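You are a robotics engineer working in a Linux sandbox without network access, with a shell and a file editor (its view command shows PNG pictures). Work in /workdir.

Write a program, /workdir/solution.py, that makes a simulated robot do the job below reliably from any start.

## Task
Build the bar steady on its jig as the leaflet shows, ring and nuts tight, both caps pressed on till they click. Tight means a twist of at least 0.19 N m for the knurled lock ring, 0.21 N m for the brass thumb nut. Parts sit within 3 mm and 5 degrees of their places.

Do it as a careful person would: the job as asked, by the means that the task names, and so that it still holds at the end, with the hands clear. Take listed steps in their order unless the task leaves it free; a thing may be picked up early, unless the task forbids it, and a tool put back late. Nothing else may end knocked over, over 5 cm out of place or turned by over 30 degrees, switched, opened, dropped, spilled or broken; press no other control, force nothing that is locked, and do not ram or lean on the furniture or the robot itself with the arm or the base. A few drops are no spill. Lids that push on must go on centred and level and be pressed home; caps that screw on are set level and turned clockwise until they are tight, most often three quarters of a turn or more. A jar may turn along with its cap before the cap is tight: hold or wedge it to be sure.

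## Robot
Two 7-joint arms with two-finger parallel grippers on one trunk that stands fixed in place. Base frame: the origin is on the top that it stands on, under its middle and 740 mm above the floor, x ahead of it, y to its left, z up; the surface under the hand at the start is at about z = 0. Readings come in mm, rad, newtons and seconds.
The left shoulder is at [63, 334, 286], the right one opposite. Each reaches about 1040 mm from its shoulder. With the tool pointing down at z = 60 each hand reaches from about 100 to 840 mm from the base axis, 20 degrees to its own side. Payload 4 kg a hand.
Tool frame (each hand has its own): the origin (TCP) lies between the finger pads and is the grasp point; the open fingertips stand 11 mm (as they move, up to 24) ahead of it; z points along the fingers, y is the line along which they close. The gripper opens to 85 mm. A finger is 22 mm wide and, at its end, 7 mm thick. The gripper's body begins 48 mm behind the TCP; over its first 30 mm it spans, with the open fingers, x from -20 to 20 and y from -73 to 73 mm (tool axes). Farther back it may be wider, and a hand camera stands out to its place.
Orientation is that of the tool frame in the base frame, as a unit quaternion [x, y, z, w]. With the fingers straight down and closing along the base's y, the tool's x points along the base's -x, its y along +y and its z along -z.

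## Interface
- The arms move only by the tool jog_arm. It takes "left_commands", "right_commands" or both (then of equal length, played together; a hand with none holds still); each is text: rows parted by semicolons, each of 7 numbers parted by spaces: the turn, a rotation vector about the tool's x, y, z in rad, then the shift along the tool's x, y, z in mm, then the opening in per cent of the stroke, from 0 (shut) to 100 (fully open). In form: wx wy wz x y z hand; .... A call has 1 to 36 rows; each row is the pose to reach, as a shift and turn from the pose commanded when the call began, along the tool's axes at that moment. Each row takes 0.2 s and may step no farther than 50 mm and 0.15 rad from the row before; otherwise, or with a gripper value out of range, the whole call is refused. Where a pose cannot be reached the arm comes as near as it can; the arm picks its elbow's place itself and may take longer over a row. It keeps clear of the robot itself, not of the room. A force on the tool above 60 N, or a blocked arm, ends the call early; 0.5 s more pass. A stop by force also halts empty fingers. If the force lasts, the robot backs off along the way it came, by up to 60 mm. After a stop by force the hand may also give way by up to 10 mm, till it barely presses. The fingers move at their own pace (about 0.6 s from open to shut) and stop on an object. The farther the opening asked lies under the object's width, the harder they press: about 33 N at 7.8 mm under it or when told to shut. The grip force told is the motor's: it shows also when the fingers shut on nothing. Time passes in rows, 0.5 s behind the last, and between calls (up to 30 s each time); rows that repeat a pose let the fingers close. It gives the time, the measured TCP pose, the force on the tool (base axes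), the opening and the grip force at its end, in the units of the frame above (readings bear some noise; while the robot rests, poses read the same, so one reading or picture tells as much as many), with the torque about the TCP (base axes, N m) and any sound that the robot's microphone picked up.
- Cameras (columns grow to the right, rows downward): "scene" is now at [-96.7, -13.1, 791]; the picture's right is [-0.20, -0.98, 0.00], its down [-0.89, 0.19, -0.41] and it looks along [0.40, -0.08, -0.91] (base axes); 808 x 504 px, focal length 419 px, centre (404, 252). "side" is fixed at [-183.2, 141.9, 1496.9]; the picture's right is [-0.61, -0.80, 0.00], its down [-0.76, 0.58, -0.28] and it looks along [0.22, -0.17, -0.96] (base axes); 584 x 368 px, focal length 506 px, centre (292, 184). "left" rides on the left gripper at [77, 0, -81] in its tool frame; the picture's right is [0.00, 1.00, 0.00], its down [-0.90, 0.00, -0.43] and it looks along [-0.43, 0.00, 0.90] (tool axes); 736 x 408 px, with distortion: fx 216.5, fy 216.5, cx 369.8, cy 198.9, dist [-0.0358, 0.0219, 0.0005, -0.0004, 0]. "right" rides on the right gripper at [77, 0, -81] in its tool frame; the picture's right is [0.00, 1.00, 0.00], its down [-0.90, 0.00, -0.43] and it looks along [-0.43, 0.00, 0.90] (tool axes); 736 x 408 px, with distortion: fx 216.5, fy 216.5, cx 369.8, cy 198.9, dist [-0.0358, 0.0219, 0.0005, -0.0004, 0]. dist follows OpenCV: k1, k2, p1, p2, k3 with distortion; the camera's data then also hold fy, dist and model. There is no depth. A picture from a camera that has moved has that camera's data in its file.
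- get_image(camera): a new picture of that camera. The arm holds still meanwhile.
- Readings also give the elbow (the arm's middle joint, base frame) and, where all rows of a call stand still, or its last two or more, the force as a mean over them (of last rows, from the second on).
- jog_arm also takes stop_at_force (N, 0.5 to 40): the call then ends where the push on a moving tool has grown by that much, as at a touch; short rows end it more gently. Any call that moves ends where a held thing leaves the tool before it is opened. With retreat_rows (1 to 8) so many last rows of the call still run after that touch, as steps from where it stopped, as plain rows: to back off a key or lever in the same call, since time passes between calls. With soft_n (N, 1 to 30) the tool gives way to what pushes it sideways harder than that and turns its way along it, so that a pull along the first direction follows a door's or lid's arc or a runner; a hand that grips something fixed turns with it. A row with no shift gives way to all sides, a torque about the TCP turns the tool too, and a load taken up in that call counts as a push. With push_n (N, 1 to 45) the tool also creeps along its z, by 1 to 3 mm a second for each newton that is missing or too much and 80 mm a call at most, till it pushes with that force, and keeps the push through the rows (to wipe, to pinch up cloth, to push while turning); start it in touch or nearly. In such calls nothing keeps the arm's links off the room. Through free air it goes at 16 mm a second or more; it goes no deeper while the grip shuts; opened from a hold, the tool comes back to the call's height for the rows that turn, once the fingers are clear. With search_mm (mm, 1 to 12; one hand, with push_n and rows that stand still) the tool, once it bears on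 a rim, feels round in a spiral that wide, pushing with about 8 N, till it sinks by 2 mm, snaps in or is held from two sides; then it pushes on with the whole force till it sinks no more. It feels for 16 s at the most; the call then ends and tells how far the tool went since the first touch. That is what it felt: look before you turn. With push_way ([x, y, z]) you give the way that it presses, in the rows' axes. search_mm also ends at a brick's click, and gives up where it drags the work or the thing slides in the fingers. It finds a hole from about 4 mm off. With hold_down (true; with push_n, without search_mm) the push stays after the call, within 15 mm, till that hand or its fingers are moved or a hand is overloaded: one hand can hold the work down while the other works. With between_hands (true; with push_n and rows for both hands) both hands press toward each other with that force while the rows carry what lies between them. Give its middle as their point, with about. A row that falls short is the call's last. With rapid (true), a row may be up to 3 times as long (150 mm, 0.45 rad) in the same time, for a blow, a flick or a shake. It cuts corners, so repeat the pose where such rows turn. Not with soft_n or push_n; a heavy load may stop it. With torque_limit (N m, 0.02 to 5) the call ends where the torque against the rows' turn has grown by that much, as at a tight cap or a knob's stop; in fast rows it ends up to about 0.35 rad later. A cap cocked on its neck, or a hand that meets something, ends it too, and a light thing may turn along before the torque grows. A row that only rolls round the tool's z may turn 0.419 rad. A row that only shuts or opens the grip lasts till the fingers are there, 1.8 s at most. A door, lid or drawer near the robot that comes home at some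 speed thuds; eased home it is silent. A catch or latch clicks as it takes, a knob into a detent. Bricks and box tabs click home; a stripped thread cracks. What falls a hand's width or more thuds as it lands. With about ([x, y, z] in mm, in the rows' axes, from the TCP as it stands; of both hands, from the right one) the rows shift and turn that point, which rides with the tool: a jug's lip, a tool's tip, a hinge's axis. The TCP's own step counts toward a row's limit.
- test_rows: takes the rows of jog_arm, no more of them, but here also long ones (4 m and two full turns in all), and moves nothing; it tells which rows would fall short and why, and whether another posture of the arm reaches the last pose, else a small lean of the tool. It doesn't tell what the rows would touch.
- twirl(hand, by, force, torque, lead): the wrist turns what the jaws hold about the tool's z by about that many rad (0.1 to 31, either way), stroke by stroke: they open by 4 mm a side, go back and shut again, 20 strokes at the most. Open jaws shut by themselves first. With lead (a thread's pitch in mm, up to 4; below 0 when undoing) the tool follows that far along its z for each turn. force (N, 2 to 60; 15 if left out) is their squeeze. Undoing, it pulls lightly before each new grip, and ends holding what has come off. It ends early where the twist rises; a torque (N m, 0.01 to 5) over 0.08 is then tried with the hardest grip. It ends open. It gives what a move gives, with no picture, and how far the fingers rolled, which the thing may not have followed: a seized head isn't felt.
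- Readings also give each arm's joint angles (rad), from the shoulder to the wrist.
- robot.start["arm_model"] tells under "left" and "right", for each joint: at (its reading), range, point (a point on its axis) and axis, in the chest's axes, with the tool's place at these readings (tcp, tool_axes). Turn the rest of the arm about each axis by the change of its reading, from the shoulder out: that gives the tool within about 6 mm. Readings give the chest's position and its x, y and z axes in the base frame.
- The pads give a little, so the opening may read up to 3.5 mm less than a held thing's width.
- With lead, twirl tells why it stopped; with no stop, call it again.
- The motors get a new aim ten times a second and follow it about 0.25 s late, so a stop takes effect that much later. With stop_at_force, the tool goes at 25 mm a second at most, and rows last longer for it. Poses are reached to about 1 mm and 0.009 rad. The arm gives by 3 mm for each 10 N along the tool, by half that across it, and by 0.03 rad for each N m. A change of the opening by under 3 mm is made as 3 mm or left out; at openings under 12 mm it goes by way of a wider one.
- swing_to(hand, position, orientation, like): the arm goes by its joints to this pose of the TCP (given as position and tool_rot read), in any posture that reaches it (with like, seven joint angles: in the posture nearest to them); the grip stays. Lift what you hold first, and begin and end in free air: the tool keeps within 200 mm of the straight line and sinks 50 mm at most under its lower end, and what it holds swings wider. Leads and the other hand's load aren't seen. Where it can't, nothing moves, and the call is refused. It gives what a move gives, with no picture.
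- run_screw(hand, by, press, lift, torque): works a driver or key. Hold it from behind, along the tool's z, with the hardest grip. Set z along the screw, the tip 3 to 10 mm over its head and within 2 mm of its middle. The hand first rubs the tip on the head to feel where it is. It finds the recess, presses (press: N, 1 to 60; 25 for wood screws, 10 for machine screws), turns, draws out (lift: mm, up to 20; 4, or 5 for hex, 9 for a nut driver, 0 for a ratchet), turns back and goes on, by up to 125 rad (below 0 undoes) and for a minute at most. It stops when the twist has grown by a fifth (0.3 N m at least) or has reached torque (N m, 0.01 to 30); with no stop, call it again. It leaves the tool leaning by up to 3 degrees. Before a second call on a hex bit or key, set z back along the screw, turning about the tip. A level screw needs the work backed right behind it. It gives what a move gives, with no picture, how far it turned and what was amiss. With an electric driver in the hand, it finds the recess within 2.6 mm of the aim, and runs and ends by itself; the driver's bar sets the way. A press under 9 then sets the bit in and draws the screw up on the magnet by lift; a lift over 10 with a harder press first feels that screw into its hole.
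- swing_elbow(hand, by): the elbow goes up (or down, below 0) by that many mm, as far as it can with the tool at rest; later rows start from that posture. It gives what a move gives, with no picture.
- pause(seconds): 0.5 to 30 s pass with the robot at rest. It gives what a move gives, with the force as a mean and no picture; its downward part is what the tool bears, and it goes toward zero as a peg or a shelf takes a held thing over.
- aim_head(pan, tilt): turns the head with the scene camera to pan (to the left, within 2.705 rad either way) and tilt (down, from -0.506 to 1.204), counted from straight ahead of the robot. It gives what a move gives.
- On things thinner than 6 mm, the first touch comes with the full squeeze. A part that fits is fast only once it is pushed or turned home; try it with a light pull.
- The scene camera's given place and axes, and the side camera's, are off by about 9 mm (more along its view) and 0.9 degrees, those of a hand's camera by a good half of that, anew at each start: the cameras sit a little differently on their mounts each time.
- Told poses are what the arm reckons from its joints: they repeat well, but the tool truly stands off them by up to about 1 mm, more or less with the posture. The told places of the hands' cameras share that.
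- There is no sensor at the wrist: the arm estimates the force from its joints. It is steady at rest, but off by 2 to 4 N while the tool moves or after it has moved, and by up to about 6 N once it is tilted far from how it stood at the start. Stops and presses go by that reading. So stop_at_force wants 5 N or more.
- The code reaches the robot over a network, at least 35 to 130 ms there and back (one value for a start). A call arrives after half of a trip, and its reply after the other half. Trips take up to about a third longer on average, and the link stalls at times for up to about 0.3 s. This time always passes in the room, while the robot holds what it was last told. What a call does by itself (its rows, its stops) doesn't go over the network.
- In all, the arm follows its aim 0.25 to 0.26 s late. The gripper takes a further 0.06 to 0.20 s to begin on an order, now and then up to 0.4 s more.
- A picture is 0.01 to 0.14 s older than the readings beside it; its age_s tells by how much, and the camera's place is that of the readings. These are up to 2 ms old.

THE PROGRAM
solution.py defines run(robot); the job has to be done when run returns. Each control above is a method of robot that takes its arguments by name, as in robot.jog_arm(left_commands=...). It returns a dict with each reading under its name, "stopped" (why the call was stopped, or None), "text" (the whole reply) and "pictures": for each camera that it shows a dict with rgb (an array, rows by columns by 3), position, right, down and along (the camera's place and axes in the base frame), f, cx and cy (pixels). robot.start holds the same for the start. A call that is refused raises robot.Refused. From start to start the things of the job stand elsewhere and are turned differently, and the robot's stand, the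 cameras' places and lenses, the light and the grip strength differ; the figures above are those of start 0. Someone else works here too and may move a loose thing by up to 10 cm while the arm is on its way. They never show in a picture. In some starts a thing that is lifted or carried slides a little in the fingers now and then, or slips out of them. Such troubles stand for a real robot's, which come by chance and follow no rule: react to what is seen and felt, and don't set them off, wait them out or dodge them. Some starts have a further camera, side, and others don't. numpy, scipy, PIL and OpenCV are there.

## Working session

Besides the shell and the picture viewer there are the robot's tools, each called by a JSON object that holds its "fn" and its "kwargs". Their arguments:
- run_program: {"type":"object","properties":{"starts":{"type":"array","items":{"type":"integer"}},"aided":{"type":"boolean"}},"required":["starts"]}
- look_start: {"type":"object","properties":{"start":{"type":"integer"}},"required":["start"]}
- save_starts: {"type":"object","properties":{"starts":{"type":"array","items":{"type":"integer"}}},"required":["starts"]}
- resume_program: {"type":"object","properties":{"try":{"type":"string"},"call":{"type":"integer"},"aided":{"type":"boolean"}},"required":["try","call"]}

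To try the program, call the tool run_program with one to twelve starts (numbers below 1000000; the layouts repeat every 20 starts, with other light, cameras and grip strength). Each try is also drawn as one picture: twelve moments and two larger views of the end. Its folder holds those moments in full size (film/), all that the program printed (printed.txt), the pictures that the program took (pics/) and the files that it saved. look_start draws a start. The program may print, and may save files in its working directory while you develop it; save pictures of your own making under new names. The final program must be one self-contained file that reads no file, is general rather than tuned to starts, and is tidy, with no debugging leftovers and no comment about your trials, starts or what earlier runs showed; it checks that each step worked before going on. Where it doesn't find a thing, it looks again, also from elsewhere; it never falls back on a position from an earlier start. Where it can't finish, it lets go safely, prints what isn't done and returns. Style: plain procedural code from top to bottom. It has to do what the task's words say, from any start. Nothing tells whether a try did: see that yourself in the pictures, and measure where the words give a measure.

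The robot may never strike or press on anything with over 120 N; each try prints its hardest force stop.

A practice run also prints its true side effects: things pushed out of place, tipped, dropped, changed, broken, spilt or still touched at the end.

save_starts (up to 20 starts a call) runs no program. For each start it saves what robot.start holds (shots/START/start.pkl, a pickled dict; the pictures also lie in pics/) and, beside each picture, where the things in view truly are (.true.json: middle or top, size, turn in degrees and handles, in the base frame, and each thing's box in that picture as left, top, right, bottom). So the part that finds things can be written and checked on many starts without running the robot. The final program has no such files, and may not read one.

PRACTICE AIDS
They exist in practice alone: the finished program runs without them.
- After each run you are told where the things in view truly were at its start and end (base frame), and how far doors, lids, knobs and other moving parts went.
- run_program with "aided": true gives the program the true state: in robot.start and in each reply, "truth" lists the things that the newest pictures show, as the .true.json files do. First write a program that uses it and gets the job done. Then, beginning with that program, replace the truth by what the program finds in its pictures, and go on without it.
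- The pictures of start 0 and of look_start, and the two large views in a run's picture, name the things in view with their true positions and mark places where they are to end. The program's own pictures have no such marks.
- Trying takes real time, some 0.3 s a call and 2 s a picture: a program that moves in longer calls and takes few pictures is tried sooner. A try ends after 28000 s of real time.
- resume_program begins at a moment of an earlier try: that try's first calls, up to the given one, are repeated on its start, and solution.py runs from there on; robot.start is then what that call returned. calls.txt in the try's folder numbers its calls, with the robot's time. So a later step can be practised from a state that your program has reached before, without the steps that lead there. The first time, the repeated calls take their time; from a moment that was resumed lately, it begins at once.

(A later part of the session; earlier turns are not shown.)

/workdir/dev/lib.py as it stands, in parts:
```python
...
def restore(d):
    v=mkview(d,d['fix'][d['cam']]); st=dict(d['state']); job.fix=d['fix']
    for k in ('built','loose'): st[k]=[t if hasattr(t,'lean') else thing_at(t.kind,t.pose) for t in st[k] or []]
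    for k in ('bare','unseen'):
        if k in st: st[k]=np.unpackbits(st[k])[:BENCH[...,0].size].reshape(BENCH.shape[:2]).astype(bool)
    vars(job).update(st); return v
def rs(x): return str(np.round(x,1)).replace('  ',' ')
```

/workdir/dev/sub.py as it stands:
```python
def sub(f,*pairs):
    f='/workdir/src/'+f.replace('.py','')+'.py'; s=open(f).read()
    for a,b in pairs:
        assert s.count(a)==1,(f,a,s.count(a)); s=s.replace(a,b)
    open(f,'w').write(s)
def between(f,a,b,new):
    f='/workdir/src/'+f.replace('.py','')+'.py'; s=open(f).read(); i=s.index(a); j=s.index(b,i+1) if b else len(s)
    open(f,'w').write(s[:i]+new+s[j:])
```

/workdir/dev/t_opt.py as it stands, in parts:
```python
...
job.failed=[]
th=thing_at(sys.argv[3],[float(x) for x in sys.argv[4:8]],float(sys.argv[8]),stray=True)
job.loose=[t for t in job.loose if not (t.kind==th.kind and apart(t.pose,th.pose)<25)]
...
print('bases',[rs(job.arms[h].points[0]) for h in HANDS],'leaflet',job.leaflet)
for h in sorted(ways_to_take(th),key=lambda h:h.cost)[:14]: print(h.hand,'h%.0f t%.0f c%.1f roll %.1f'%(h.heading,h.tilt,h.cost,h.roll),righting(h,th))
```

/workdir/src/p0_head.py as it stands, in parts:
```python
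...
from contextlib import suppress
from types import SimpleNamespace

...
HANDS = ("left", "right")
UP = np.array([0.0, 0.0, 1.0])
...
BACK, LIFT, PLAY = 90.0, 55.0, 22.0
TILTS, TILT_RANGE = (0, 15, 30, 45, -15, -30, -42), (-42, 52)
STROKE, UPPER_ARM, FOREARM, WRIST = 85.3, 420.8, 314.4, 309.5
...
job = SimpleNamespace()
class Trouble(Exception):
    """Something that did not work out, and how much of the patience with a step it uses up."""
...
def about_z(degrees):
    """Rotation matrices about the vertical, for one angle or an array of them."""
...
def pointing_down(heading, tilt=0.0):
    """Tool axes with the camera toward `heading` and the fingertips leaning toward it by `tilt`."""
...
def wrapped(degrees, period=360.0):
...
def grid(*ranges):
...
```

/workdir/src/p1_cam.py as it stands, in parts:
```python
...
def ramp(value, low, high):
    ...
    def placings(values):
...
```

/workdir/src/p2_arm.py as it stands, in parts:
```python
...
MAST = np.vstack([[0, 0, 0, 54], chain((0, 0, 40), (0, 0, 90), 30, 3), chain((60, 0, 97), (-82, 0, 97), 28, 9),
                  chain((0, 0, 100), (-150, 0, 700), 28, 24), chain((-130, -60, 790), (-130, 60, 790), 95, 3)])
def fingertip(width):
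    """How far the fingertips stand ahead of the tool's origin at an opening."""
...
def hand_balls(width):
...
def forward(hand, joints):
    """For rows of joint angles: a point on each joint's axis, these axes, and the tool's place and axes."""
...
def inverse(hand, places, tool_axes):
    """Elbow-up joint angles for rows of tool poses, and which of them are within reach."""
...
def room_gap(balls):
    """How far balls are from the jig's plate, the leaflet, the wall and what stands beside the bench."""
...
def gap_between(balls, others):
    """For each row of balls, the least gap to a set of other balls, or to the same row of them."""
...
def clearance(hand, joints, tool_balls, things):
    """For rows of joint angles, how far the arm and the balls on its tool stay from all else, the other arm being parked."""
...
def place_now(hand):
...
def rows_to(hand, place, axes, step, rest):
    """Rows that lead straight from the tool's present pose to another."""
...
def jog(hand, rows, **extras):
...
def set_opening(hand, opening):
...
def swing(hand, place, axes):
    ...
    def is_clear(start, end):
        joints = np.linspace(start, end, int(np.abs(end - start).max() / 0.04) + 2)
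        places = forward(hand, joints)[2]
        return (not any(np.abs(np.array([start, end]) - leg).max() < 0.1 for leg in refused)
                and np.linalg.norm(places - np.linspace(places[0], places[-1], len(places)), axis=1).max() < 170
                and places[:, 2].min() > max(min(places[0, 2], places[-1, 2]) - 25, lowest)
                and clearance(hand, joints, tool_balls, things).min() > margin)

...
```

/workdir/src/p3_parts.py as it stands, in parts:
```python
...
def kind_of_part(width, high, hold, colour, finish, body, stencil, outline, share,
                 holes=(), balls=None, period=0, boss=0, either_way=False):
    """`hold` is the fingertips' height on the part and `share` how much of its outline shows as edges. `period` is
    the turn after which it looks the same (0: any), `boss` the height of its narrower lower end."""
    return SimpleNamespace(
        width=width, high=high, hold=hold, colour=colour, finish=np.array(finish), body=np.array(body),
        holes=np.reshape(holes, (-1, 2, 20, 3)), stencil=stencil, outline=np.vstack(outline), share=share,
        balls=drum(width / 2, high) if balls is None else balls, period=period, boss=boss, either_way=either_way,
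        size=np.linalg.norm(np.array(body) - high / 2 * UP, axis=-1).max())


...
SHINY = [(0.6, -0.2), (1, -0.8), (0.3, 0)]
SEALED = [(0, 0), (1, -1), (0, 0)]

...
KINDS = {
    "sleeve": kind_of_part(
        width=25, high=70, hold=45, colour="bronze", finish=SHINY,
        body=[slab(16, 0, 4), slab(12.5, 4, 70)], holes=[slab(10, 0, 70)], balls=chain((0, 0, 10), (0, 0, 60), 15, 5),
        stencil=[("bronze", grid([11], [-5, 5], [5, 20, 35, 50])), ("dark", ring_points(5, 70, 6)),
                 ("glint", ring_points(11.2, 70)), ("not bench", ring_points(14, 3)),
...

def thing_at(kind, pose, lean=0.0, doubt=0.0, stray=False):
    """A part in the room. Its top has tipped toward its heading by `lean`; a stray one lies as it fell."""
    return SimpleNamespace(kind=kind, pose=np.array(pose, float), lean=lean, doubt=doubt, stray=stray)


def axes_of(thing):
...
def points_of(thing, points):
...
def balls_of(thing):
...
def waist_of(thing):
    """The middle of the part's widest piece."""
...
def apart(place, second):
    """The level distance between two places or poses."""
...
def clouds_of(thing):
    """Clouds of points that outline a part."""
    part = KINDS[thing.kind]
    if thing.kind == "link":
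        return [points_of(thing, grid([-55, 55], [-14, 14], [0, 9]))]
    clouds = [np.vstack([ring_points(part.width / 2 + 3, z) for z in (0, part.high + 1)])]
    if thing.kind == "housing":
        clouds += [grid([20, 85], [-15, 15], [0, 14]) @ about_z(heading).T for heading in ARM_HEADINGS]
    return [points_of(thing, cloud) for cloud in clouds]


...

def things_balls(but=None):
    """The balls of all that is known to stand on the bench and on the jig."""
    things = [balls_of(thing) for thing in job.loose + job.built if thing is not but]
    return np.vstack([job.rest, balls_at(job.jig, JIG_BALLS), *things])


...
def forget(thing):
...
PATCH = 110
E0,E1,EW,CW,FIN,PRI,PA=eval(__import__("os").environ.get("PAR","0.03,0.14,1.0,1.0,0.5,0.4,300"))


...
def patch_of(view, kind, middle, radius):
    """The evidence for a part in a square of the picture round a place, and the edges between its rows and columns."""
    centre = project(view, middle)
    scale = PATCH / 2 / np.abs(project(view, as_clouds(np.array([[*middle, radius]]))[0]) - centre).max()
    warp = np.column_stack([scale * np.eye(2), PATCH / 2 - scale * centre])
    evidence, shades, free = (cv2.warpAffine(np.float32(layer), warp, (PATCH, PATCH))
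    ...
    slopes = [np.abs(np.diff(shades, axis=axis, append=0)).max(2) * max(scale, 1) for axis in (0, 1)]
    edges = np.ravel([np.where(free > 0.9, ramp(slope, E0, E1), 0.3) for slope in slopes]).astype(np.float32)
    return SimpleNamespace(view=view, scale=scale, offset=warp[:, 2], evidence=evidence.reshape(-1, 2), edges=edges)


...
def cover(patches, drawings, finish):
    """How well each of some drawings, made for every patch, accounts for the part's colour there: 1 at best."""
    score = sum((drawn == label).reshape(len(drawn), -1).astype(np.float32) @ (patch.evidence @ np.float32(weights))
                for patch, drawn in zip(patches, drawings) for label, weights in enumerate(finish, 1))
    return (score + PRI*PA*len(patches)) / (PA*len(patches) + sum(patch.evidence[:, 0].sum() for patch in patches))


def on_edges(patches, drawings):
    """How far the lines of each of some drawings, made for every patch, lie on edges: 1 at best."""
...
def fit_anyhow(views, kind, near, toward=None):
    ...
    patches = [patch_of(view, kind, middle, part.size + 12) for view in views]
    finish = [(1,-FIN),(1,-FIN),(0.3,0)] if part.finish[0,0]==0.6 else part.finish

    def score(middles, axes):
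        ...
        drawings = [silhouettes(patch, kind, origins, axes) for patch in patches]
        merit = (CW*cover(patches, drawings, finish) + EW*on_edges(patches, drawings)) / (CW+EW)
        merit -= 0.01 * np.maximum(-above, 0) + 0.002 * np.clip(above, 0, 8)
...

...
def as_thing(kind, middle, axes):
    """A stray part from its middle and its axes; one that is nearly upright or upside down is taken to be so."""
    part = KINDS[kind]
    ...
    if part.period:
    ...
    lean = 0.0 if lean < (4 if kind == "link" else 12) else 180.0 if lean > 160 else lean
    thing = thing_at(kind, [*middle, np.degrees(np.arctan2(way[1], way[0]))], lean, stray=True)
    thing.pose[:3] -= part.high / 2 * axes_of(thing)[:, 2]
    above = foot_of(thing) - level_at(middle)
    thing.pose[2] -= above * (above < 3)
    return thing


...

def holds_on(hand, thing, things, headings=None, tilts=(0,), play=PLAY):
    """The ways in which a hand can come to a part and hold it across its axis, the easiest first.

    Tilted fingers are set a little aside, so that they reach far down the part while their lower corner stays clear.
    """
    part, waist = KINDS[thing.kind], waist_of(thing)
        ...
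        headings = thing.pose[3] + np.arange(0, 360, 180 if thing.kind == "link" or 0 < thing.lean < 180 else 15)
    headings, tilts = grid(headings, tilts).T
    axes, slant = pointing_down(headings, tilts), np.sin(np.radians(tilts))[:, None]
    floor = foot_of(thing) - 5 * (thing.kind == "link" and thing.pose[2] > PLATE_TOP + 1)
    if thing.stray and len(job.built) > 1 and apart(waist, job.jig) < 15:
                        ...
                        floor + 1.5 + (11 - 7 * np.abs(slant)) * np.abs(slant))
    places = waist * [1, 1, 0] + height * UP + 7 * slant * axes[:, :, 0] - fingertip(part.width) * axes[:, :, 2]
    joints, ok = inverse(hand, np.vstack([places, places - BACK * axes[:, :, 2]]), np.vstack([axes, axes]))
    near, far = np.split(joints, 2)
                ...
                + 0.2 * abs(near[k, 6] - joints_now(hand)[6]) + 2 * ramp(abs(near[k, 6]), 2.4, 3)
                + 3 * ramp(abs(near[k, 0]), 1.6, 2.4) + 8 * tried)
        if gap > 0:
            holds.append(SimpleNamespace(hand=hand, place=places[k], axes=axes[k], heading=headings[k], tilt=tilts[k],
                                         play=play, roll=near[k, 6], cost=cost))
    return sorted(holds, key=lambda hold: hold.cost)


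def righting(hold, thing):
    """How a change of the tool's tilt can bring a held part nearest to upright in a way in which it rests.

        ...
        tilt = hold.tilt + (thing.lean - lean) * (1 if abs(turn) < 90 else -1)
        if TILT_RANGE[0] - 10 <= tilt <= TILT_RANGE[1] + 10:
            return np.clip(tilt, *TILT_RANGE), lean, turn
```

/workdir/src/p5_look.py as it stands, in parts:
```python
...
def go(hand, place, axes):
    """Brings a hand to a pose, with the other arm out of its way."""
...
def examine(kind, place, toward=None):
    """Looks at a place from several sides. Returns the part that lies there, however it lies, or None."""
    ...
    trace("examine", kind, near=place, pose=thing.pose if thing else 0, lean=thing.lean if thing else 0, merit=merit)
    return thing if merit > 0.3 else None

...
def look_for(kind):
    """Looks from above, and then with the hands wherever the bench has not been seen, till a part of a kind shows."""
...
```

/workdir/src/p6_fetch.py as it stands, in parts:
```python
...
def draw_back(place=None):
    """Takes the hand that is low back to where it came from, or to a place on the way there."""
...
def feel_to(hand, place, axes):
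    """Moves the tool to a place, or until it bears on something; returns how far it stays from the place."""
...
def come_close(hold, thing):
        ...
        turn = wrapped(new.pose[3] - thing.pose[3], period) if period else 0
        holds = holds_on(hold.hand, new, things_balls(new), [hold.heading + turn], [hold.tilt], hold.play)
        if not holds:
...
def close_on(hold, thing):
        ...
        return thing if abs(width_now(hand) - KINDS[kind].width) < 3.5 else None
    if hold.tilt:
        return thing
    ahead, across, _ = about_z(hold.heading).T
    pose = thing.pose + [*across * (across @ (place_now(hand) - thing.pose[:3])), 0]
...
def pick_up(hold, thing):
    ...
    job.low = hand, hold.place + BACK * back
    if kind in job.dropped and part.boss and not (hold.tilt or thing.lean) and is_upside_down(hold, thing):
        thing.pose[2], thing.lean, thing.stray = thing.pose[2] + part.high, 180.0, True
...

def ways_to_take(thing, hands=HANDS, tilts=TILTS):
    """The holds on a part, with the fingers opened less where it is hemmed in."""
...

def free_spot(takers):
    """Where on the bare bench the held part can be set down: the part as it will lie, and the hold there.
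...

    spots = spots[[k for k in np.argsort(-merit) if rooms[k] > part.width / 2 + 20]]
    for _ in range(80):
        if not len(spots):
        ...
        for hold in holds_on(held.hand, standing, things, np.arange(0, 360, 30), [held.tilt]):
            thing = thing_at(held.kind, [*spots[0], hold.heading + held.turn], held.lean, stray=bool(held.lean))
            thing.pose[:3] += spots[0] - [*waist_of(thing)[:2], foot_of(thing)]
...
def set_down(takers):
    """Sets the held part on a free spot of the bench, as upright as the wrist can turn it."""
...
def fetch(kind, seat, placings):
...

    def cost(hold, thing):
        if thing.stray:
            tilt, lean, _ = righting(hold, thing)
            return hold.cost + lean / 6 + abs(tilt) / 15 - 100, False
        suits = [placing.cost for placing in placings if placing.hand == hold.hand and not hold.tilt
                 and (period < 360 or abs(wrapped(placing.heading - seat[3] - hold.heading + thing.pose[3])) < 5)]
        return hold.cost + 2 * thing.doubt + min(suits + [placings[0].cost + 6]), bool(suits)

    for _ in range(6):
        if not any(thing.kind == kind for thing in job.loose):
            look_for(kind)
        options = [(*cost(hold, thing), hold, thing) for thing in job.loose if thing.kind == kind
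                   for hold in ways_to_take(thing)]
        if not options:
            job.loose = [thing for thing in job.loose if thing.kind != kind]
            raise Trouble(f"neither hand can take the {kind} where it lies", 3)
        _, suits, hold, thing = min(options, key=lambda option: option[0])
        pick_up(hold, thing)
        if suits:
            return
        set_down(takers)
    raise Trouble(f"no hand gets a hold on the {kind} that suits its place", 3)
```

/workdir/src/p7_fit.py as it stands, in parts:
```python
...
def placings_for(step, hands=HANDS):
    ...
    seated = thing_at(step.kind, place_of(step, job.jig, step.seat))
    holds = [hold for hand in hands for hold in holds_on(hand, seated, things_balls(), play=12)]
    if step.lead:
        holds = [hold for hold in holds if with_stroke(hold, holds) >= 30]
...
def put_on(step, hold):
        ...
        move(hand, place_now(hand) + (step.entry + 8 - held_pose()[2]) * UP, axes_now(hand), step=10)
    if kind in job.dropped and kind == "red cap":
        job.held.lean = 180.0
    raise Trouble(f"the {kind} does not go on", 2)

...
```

```bash
cd /workdir; python3 - <<'E'
exec(open('dev/sub.py').read())
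sub('p2_arm',
('''        places = forward(hand, joints)[2]
        return (not any(''','''        places = forward(hand, joints)[2]
        away = np.linalg.norm(places[:, None] - [place_now(hand), place], axis=2).min(1)
        return (not any('''),
('''clearance(hand, joints, tool_balls, things).min() > margin)''','''(clearance(hand, joints, tool_balls, things) > np.clip(margin + 0.1 * away, margin, max(margin, 2))).all())'''))
sub('p3_parts',
('\nE0,E1,EW,CW,FIN,PRI,PA=eval(__import__("os").environ.get("PAR","0.03,0.14,1.0,1.0,0.5,0.4,300"))',''),
('ramp(slope, E0, E1)','ramp(slope, 0.03, 0.14)'),
('''    """How well each of some drawings, made for every patch, accounts for the part's colour there: 1 at best."""
''','''    """How well each of some drawings, made for every patch, accounts for the part's colour there: 1 at best,
    and 0.4 where the colours tell nothing."""
'''),
('''    return (score + PRI*PA*len(patches)) / (PA*len(patches) + sum(patch.evidence[:, 0].sum() for patch in patches))
''','''    return (score + 120 * len(patches)) / sum(patch.evidence[:, 0].sum() + 300 for patch in patches)
'''),
('''    finish = [(1,-FIN),(1,-FIN),(0.3,0)] if part.finish[0,0]==0.6 else part.finish
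''','''    finish = SHINY_ANYHOW if part.finish is SHINY else part.finish
'''),
('(CW*cover(patches, drawings, finish) + EW*on_edges(patches, drawings)) / (CW+EW)','(cover(patches, drawings, finish) + on_edges(patches, drawings)) / 2'),
('finish=np.array(finish)','finish=finish'),
('''SEALED = [''','''SHINY_ANYHOW = [(1, -0.5), (1, -0.5), (0.3, 0)]
SEALED = ['''),
('''def thing_at(kind, pose, lean=0.0, doubt=0.0, stray=False):
    """A part in the room. Its top has tipped toward its heading by `lean`; a stray one lies as it fell."""
    return SimpleNamespace(kind=kind, pose=np.array(pose, float), lean=lean, doubt=doubt, stray=stray)
''','''def thing_at(kind, pose, lean=0.0, doubt=0.0):
    """A part in the room. Its top has tipped toward its heading by `lean`; a stray one does not stand on the bench."""
    return SimpleNamespace(kind=kind, pose=np.array(pose, float), lean=lean, doubt=doubt, stray=False, examined=False)
'''),
('''def things_balls(but=None):
    """The balls of all that is known to stand on the bench and on the jig."""
    things = [balls_of(thing) for thing in job.loose + job.built if thing is not but]
''','''def things_balls(*but):
    """The balls of all that is known to stand on the bench and on the jig."""
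    things = [balls_of(thing) for thing in job.loose + job.built if not any(thing is spared for spared in but)]
'''),
('''    """A stray part from its middle''','''    """A part from its middle'''),
('''np.degrees(np.arctan2(way[1], way[0]))], lean, stray=True)''','''np.degrees(np.arctan2(way[1], way[0]))], lean)'''),
('''    thing.pose[2] -= above * (above < 3)
''','''    thing.pose[2] -= above * (above < 3)
    thing.stray, thing.examined = bool(lean or thing.pose[2] > 0.5), True
'''),
('''tilts=(0,), play=PLAY):
    """The ways in which a hand can come to a part and hold it across its axis, the easiest first.

    Tilted fingers are set a little aside, so that they reach far down the part while their lower corner stays clear.
    """''','''tilts=(0,), shifts=(0,), play=PLAY):
    """The ways in which a hand can come to a part and hold it across its axis, the easiest first.

    `shifts` move the fingers off the part's middle. Tilted fingers are set a little aside, so that they reach far down
    the part while their lower corner stays clear.
    """'''),
('''    headings, tilts = grid(headings, tilts).T
    axes, slant = pointing_down(headings, tilts), np.sin(np.radians(tilts))[:, None]
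''','''    headings, tilts, shifts = grid(headings, tilts, shifts).T
    axes, slant = pointing_down(headings, tilts), np.sin(np.radians(tilts))[:, None]
    aside = shifts[:, None] * about_z(headings)[:, :, 0]
'''),
('''    places = waist * [1, 1, 0] + height * UP + 7 * slant * axes[:, :, 0] - fingertip(part.width) * axes[:, :, 2]
''','''    if thing.kind == "link":
        height += (aside @ axes_of(thing)[:, :1]) * axes_of(thing)[2, 0]
    places = waist * [1, 1, 0] + aside + height * UP + 7 * slant * axes[:, :, 0] - fingertip(part.width) * axes[:, :, 2]
'''),
('''+ 3 * ramp(abs(near[k, 0]), 1.6, 2.4) + 8 * tried)''','''+ 3 * ramp(abs(near[k, 0]), 1.6, 2.4) + abs(shifts[k]) / 15 + 8 * tried)'''),
('''                                         play=play, roll''','''                                         shift=shifts[k], play=play, roll'''),
('''if TILT_RANGE[0] - 10 <= tilt <= TILT_RANGE[1] + 10:''','''if TILT_RANGE[0] - 17 <= tilt <= TILT_RANGE[1] + 17:'''))
sub('p5_look',('merit > 0.3 else','merit > 0.38 else'))
sub('p6_fetch',
('[hold.tilt], hold.play)','[hold.tilt], [hold.shift], hold.play)'),
('''    if hold.tilt:
        return thing
''','''    if hold.tilt or hold.shift:
        return thing
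'''),
('not (hold.tilt or thing.lean) and is_upside','not (hold.tilt or hold.shift or thing.lean) and is_upside'),
('''[*spots[0], hold.heading + held.turn], held.lean, stray=bool(held.lean))''','''[*spots[0], hold.heading + held.turn], held.lean)'''),
('''    spots = spots[[k for k in np.argsort(-merit) if rooms[k] > part.width / 2 + 20]]
''','''    merit -= 30 * (apart(spots, place_now(held.hand)) < 60)
    spots = spots[[k for k in np.argsort(-merit) if rooms[k] > part.width / 2 + 20]]
'''))
between('p6_fetch','def ways_to_take(','def free_spot(','''def ways_to_take(thing):
    """The holds on a part; where it is hemmed in, also off its middle and with the fingers opened less."""
    off_middle = (0, -20, 20, -38, 38) if thing.kind == "link" else (0, -6, 6)
    for shifts, play in (((0,), PLAY), (off_middle, PLAY / 2)):
        holds = [hold for hand in HANDS for hold in holds_on(hand, thing, things_balls(thing), None, TILTS, shifts, play)]
        if holds:
            break
    return holds


def way_out(thing):
    """A short free way along the bench to where a part can be taken, and a hold in which shut fingers cover it."""
    things, top = things_balls(thing), points_of(thing, KINDS[thing.kind].body)[..., 2].max()
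    fixed = np.vstack([things, MAST, *(job.idle[hand][:7] for hand in HANDS)])
    headings, tilts = grid(np.arange(0, 360, 30), [0, 30, -30]).T
    axes = pointing_down(headings, tilts)
    places = waist_of(thing) * [1, 1, 0] + top * UP - fingertip(0) * axes[:, :, 2]
    for far, heading in grid([25, 50, 80], np.arange(0, 360, 30)):
        way = far * about_z(heading)[:, 0]
        balls = balls_of(thing) + np.linspace(0, 1, 8)[:, None, None] * [*way, 0]
        gaps = np.minimum(gap_between(balls, fixed), room_gap(balls).min(1))
        if gaps.min() < min(gaps[0], 0) - 1.5 or not ways_to_take(thing_at(thing.kind, thing.pose + [*way, 0], thing.lean)):
            continue
        for k, hand in product(np.argsort(np.abs(tilts), kind="stable"), HANDS):
            path = places[k] + np.array([0 * way, way / 2, way, 40 * UP, BACK * UP, way + BACK * UP])
            joints, ok = inverse(hand, path, np.tile(axes[k], (6, 1, 1)))
            if ok.all() and np.ptp(joints, axis=0).max() < 1.2 and clearance(hand, joints, hand_balls(0), things).min() > 0:
                return way, SimpleNamespace(hand=hand, place=places[k], axes=axes[k])
    raise Trouble(f"neither hand can take the {thing.kind} where it lies", 3)


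def drag_out(thing):
    """Draws a part out of a nook, with the shut fingers pressed on its top."""
    forget(thing)
    way, hold = way_out(thing)
    hand, height = hold.hand, KINDS[thing.kind].high
    go(hand, hold.place + BACK * UP, hold.axes)
    set_opening(hand, 0)
    job.low, job.astray = (hand, hold.place + way + BACK * UP), waist_of(thing) + way
    feel_to(hand, hold.place - 0.7 * height * UP, hold.axes)
    jog(hand, rows_to(hand, place_now(hand) + way, hold.axes, 4, 0), push_n=5, push_way=(-UP @ hold.axes).tolist())
    draw_back()
    set_opening(hand, STROKE)
    raise Trouble(f"the {thing.kind} had to be drawn out of a nook", 2)


''')
between('p6_fetch','    def cost(hold, thing):',None,'''    def cost(hold, thing):
        if thing.stray:
            tilt, lean, _ = righting(hold, thing)
            return hold.cost + lean / 4 + abs(tilt) / 15, False
        suits = [placing.cost for placing in placings if placing.hand == hold.hand and not (hold.tilt or hold.shift)
                 and (period < 360 or abs(wrapped(placing.heading - seat[3] - hold.heading + thing.pose[3])) < 5)]
        return hold.cost + 2 * thing.doubt + min(suits + [placings[0].cost + 6]), bool(suits)

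    for _ in range(10):
        if not any(thing.kind == kind for thing in job.loose):
            look_for(kind)
        choice = [thing for thing in job.loose if thing.kind == kind]
        choice = [thing for thing in choice if thing.stray] or choice
        options = [(*cost(hold, thing), hold, thing) for thing in choice for hold in ways_to_take(thing)]
        _, suits, hold, thing = min(options, key=lambda option: option[0], default=(0, False, None, choice[0]))
        if not thing.examined and (hold is None or kind in job.dropped and not KINDS[kind].either_way):
            forget(thing)
            job.loose += filter(None, [examine(kind, waist_of(thing))])
        elif hold is None:
            drag_out(thing)
        else:
            pick_up(hold, thing)
            if suits:
                return
            set_down(takers)
    raise Trouble(f"no hand gets a hold on the {kind} that suits its place", 3)


''')
sub('p0_head',('from types import','from itertools import product\nfrom types import'))
sub('p7_fit',
('''    if kind in job.dropped and kind == "red cap":
        job.held.lean = 180.0
''',''),
('''    holds = [hold for hand in hands for hold in holds_on(hand, seated, things_balls(), play=12)]
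''','''    things = things_balls(*(thing for thing in job.loose if thing.stray and thing.kind == step.kind))
    holds = [hold for hand in hands for hold in holds_on(hand, seated, things, play=12)]
'''))
E
grep -n "stray" src/*.py | grep -v '"""' | cut -c1-170
```

```text
src/p3_parts.py:114:    return SimpleNamespace(kind=kind, pose=np.array(pose, float), lean=lean, doubt=doubt, stray=False, examined=False)
src/p3_parts.py:370:    thing.stray, thing.examined = bool(lean or thing.pose[2] > 0.5), True
src/p3_parts.py:389:    if thing.stray and len(job.built) > 1 and apart(waist, job.jig) < 15:
src/p6_fetch.py:3:# with the place that it came from. `job.astray` is the place where a part was last had before a mishap.
src/p6_fetch.py:86:        if thing.stray:
src/p6_fetch.py:114:    leeway = 8 if thing.stray else 3
src/p6_fetch.py:118:    if thing.stray or not has_hold(hand, kind):
src/p6_fetch.py:140:        thing.pose[2], thing.lean, thing.stray = thing.pose[2] + part.high, 180.0, True
src/p6_fetch.py:146:        if thing.stray:
src/p6_fetch.py:148:            job.astray = waist_of(thing)
src/p6_fetch.py:198:    job.low, job.astray = (hand, hold.place + way + BACK * UP), waist_of(thing) + way
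src/p6_fetch.py:258:        job.astray = waist_of(thing)
src/p6_fetch.py:262:    job.loose, job.astray = job.loose + [thing], None
src/p6_fetch.py:273:        if thing.stray:
src/p6_fetch.py:284:        choice = [thing for thing in choice if thing.stray] or choice
src/p7_fit.py:33:    things = things_balls(*(thing for thing in job.loose if thing.stray and thing.kind == step.kind))
src/p7_fit.py:143:    job.astray = place_of(step, job.jig)[:3]
src/p7_fit.py:167:            job.astray = None
src/p7_fit.py:204:            job.astray = wanted[:3]
src/p7_fit.py:213:    place, job.astray = job.astray, None
src/p7_fit.py:226:    if job.astray is not None and has_got_on(step):
src/p8_run.py:9:        astray=None, bare=np.zeros(BENCH.shape[:2], bool), unseen=np.ones(BENCH.shape[:2], bool),
src/p8_run.py:23:        job.astray = held_pose()[:3]
```

```bash
cd /workdir; sed -i "s/th=thing_at(sys.argv\[3\],\[float(x) for x in sys.argv\[4:8\]\],float(sys.argv\[8\]),stray=True)/th=thing_at(sys.argv[3],[float(x) for x in sys.argv[4:8]],float(sys.argv[8])); th.stray=True; t0=time.time()/; s/\[:14\]: print(h.hand,'h%.0f t%.0f c%.1f roll %.1f'%(h.heading,h.tilt,h.cost,h.roll),righting(h,th))/[:3]: print(h.hand,'h%.0f t%.0f s%.0f c%.1f roll %.1f'%(h.heading,h.tilt,h.shift,h.cost,h.roll),rs(righting(h,th)))/" dev/t_opt.py; cat >> dev/t_opt.py <<'E'
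print('t',time.time()-t0)
try: w,h=way_out(th); print('drag',w,h.hand,rs(h.axes[:,2]),time.time()-t0)
except Trouble as e: print(e,time.time()-t0)
E
sed -i "s/st\[k\]=\[t if hasattr(t,'lean') else thing_at(t.kind,t.pose) for t in st\[k\] or \[\]\]/st[k]=[SimpleNamespace(**{**vars(thing_at(t.kind,t.pose)),**vars(t)}) for t in st[k] or []]/" dev/lib.py
python3 dev/t_opt.py 024_start21 84 "red cap" 194 -93 27 0 180; python3 dev/t_opt.py 024_start23 36 link 242.58  -91.42   16.64 -110.18 5;  python3 dev/t_opt.py 024_start25 32 link 356.34 -209.91 21.85 92.2 4; python3 dev/t_opt.py 024_start27 47 link 227.37 -87.16 17.03 -95.46 0; python3 dev/t_opt.py 024_start27 86 "yellow cap" 210.45 -347.75 9.92 -102.39 65; python3 dev/t_opt.py 024_start29 87 "red cap" 477 -228 0 0 0
```

```text
jig [ 261.65 -104.96    0.2    -0.14] in jig [-67.68  11.79  19.3 ] near []
bases ['[ 59.9 330. 157.4]', '[ 59.9 -330.  157.4]'] leaflet [167.48  -3.15   0.     1.8 ]
t 0.604851245880127
drag [-21.65 -12.5    0.  ] left [ 0. 0. -1.] 1.3626139163970947
jig [ 311.8  -104.84    0.23   -0.15] in jig [-69.37  12.91  20.39] near []
bases ['[ 60. 330.1 157.4]', '[ 60. -329.9 157.4]'] leaflet [191.86 -66.18   0.    -0.36]
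t 0.08356809616088867
drag [ 0. 25.  0.] left [ 0. 0. -1.] 0.1716139316558838
jig [ 312.5  -205.33    0.14    0.27] in jig [43.81 -4.5  25.7 ] near []
bases ['[ 60.1 330.1 157.5]', '[ 60.1 -329.9 157.5]'] leaflet [172.61 -63.21   0.     3.24]
left h272 t0 s38 c6.0 roll 0.4 [ -4.  0. -180.]
right h92 t0 s-38 c6.1 roll 1.3 [4. 0. 0.]
right h272 t0 s38 c6.8 roll -1.8 [ -4.  0. -180.]
t 0.09591174125671387
drag [25.  0.  0.] left [ 0. 0. -1.] 0.19253015518188477
jig [ 312.   -105.06    0.14   -0.03] in jig [-84.64  17.85  20.89] near []
bases ['[ 60.1 330. 157.5]', '[ 60.1 -330.  157.5]'] leaflet [201.47  76.77   0.    -1.08]
left h-95 t0 s-20 c5.2 roll 0.5 [0. 0. 0.]
right h85 t0 s20 c5.4 roll 0.5 [  0.  0. -180.]
left h-95 t0 s38 c5.5 roll 0.4 [0. 0. 0.]
t 0.07980895042419434
drag [12.5  21.65  0.  ] left [ 0. 0. -1.] 0.10381031036376953
jig [ 312.   -105.06    0.14   -0.03] in jig [-104.13 -255.14   15.7 ] near [('nut', '[-133.6 -244.7  -0.1]')]
bases ['[ 60.1 330. 157.5]', '[ 60.1 -330.  157.5]'] leaflet [201.47  76.77   0.    -1.08]
t 0.04358625411987305
drag [25.  0.  0.] right [-0.5 0. -0.9] 0.13062787055969238
jig [ 312.65 -204.42    0.25    0.01] in jig [164.35 -23.61   7.25] near [('nut', '[159.3 -61.2  6.4]')]
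bases ['[ 59.9 330. 157.4]', '[ 59.9 -330.  157.4]'] leaflet [180.33  23.59   0.    -9.48]
t 0.6019952297210693
drag [ 0. 25.  0.] left [ 0.5 0. -0.9] 0.8377878665924072
```

{"fn": "look_start", "kwargs": {"start": 15}}

```text
time: 0.0
left_position: [429.2, 497.0, 332.5]
left_tool_rot: [0.0, 1.0, 0.0, -0.001]
left_ft_force: [0.0, 0.0, 0.0]
left_moment: [0.0, 0.0, 0.0]
left_width: 85.3
left_finger_force: 0.0
left_joint angles: [-0.014, 0.241, 0.539, 1.527, -0.124, 1.408, -2.581]
left_elbow: [163.0, 337.8, 694.1]
right_position: [373.5, 39.2, 274.8]
right_tool_rot: [0.0, 1.0, 0.0, 0.0]
right_ft_force: [0.0, 0.0, 0.0]
right_moment: [0.0, 0.0, 0.0]
right_width: 85.3
right_finger_force: 0.1
right_joint angles: [0.869, 0.445, 0.009, 1.388, -0.005, 1.311, 2.281]
right_elbow: [180.8, -194.9, 666.0]
chest position: [-0.0, -0.0, 285.7]
chest axes: [[1.0, 0.0, 0.0], [0.0, 1.0, 0.0], [0.0, 0.0, 1.0]]
head pan, tilt: [0.803, 1.201]
pictures: runs/025_start15/pics/000_scene.png, runs/025_start15/pics/000_right.png, runs/025_start15/pics/000_left.png, runs/025_start15/pics/000_side.png
```

```bash
cd /workdir && wc -l src/*.py && ls dev runs | head -150
```

```text
   95 src/p0_head.py
  288 src/p1_cam.py
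  265 src/p2_arm.py
  424 src/p3_parts.py
  268 src/p5_look.py
  299 src/p6_fetch.py
  245 src/p7_fit.py
   56 src/p8_run.py
 1940 total
dev:
base.py
build.sh
c3.py
cal1.py
e10.py
e11.py
e12.py
e13.py
e14.py
e15.py
e2.py
e3.py
e4.py
e5.py
e6.py
e7.py
e8.py
e9.py
exam.sh
lg.sh
lib.py
m_data.py
m_drop.py
m_drop0.py
m_full.py
m_twist.py
mkres.py
mont.py
rate.sh
rec.py
short.py
show.py
sm.sh
solid.py
sub.py
t_det.py
t_exam.py
t_hand.py
t_hand2.py
t_jig.py
t_miss.py
t_near.py
t_obl.py
t_opt.py
t_outl.py
t_outl2.py
t_plan.py
t_rate.py
t_solid.py
t_sp.py
t_sp2.py
t_truth.py
t_turns.py
t_twist.py
t_why.py
t_zoom.py
top.py
vis.py

runs:
002_start0
003_start0
004_start0
005_start0
006_start0
007_start0
008_start0
009_start0
010_start0
011_start0
012_start0
013_start0
014_start0
015_start0
016_start0
017_start0
017_start15
017_start18
017_start5
018_start21
018_start22
018_start24
018_start26
018_start28
018_start31
018_start33
018_start38
019_start0
019_start1
019_start2
019_start3
020_start10
020_start11
020_start12
020_start13
020_start14
020_start18
020_start4
020_start5
020_start6
020_start7
020_start8
020_start9
021_start10
021_start6
021_start7
022_start0
022_start10
022_start11
022_start12
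022_start13
022_start18
022_start4
022_start6
023_start12
024_start20
024_start21
024_start22
024_start23
024_start24
024_start25
024_start26
024_start27
024_start28
024_start29
024_start30
024_start31
025_start15
```

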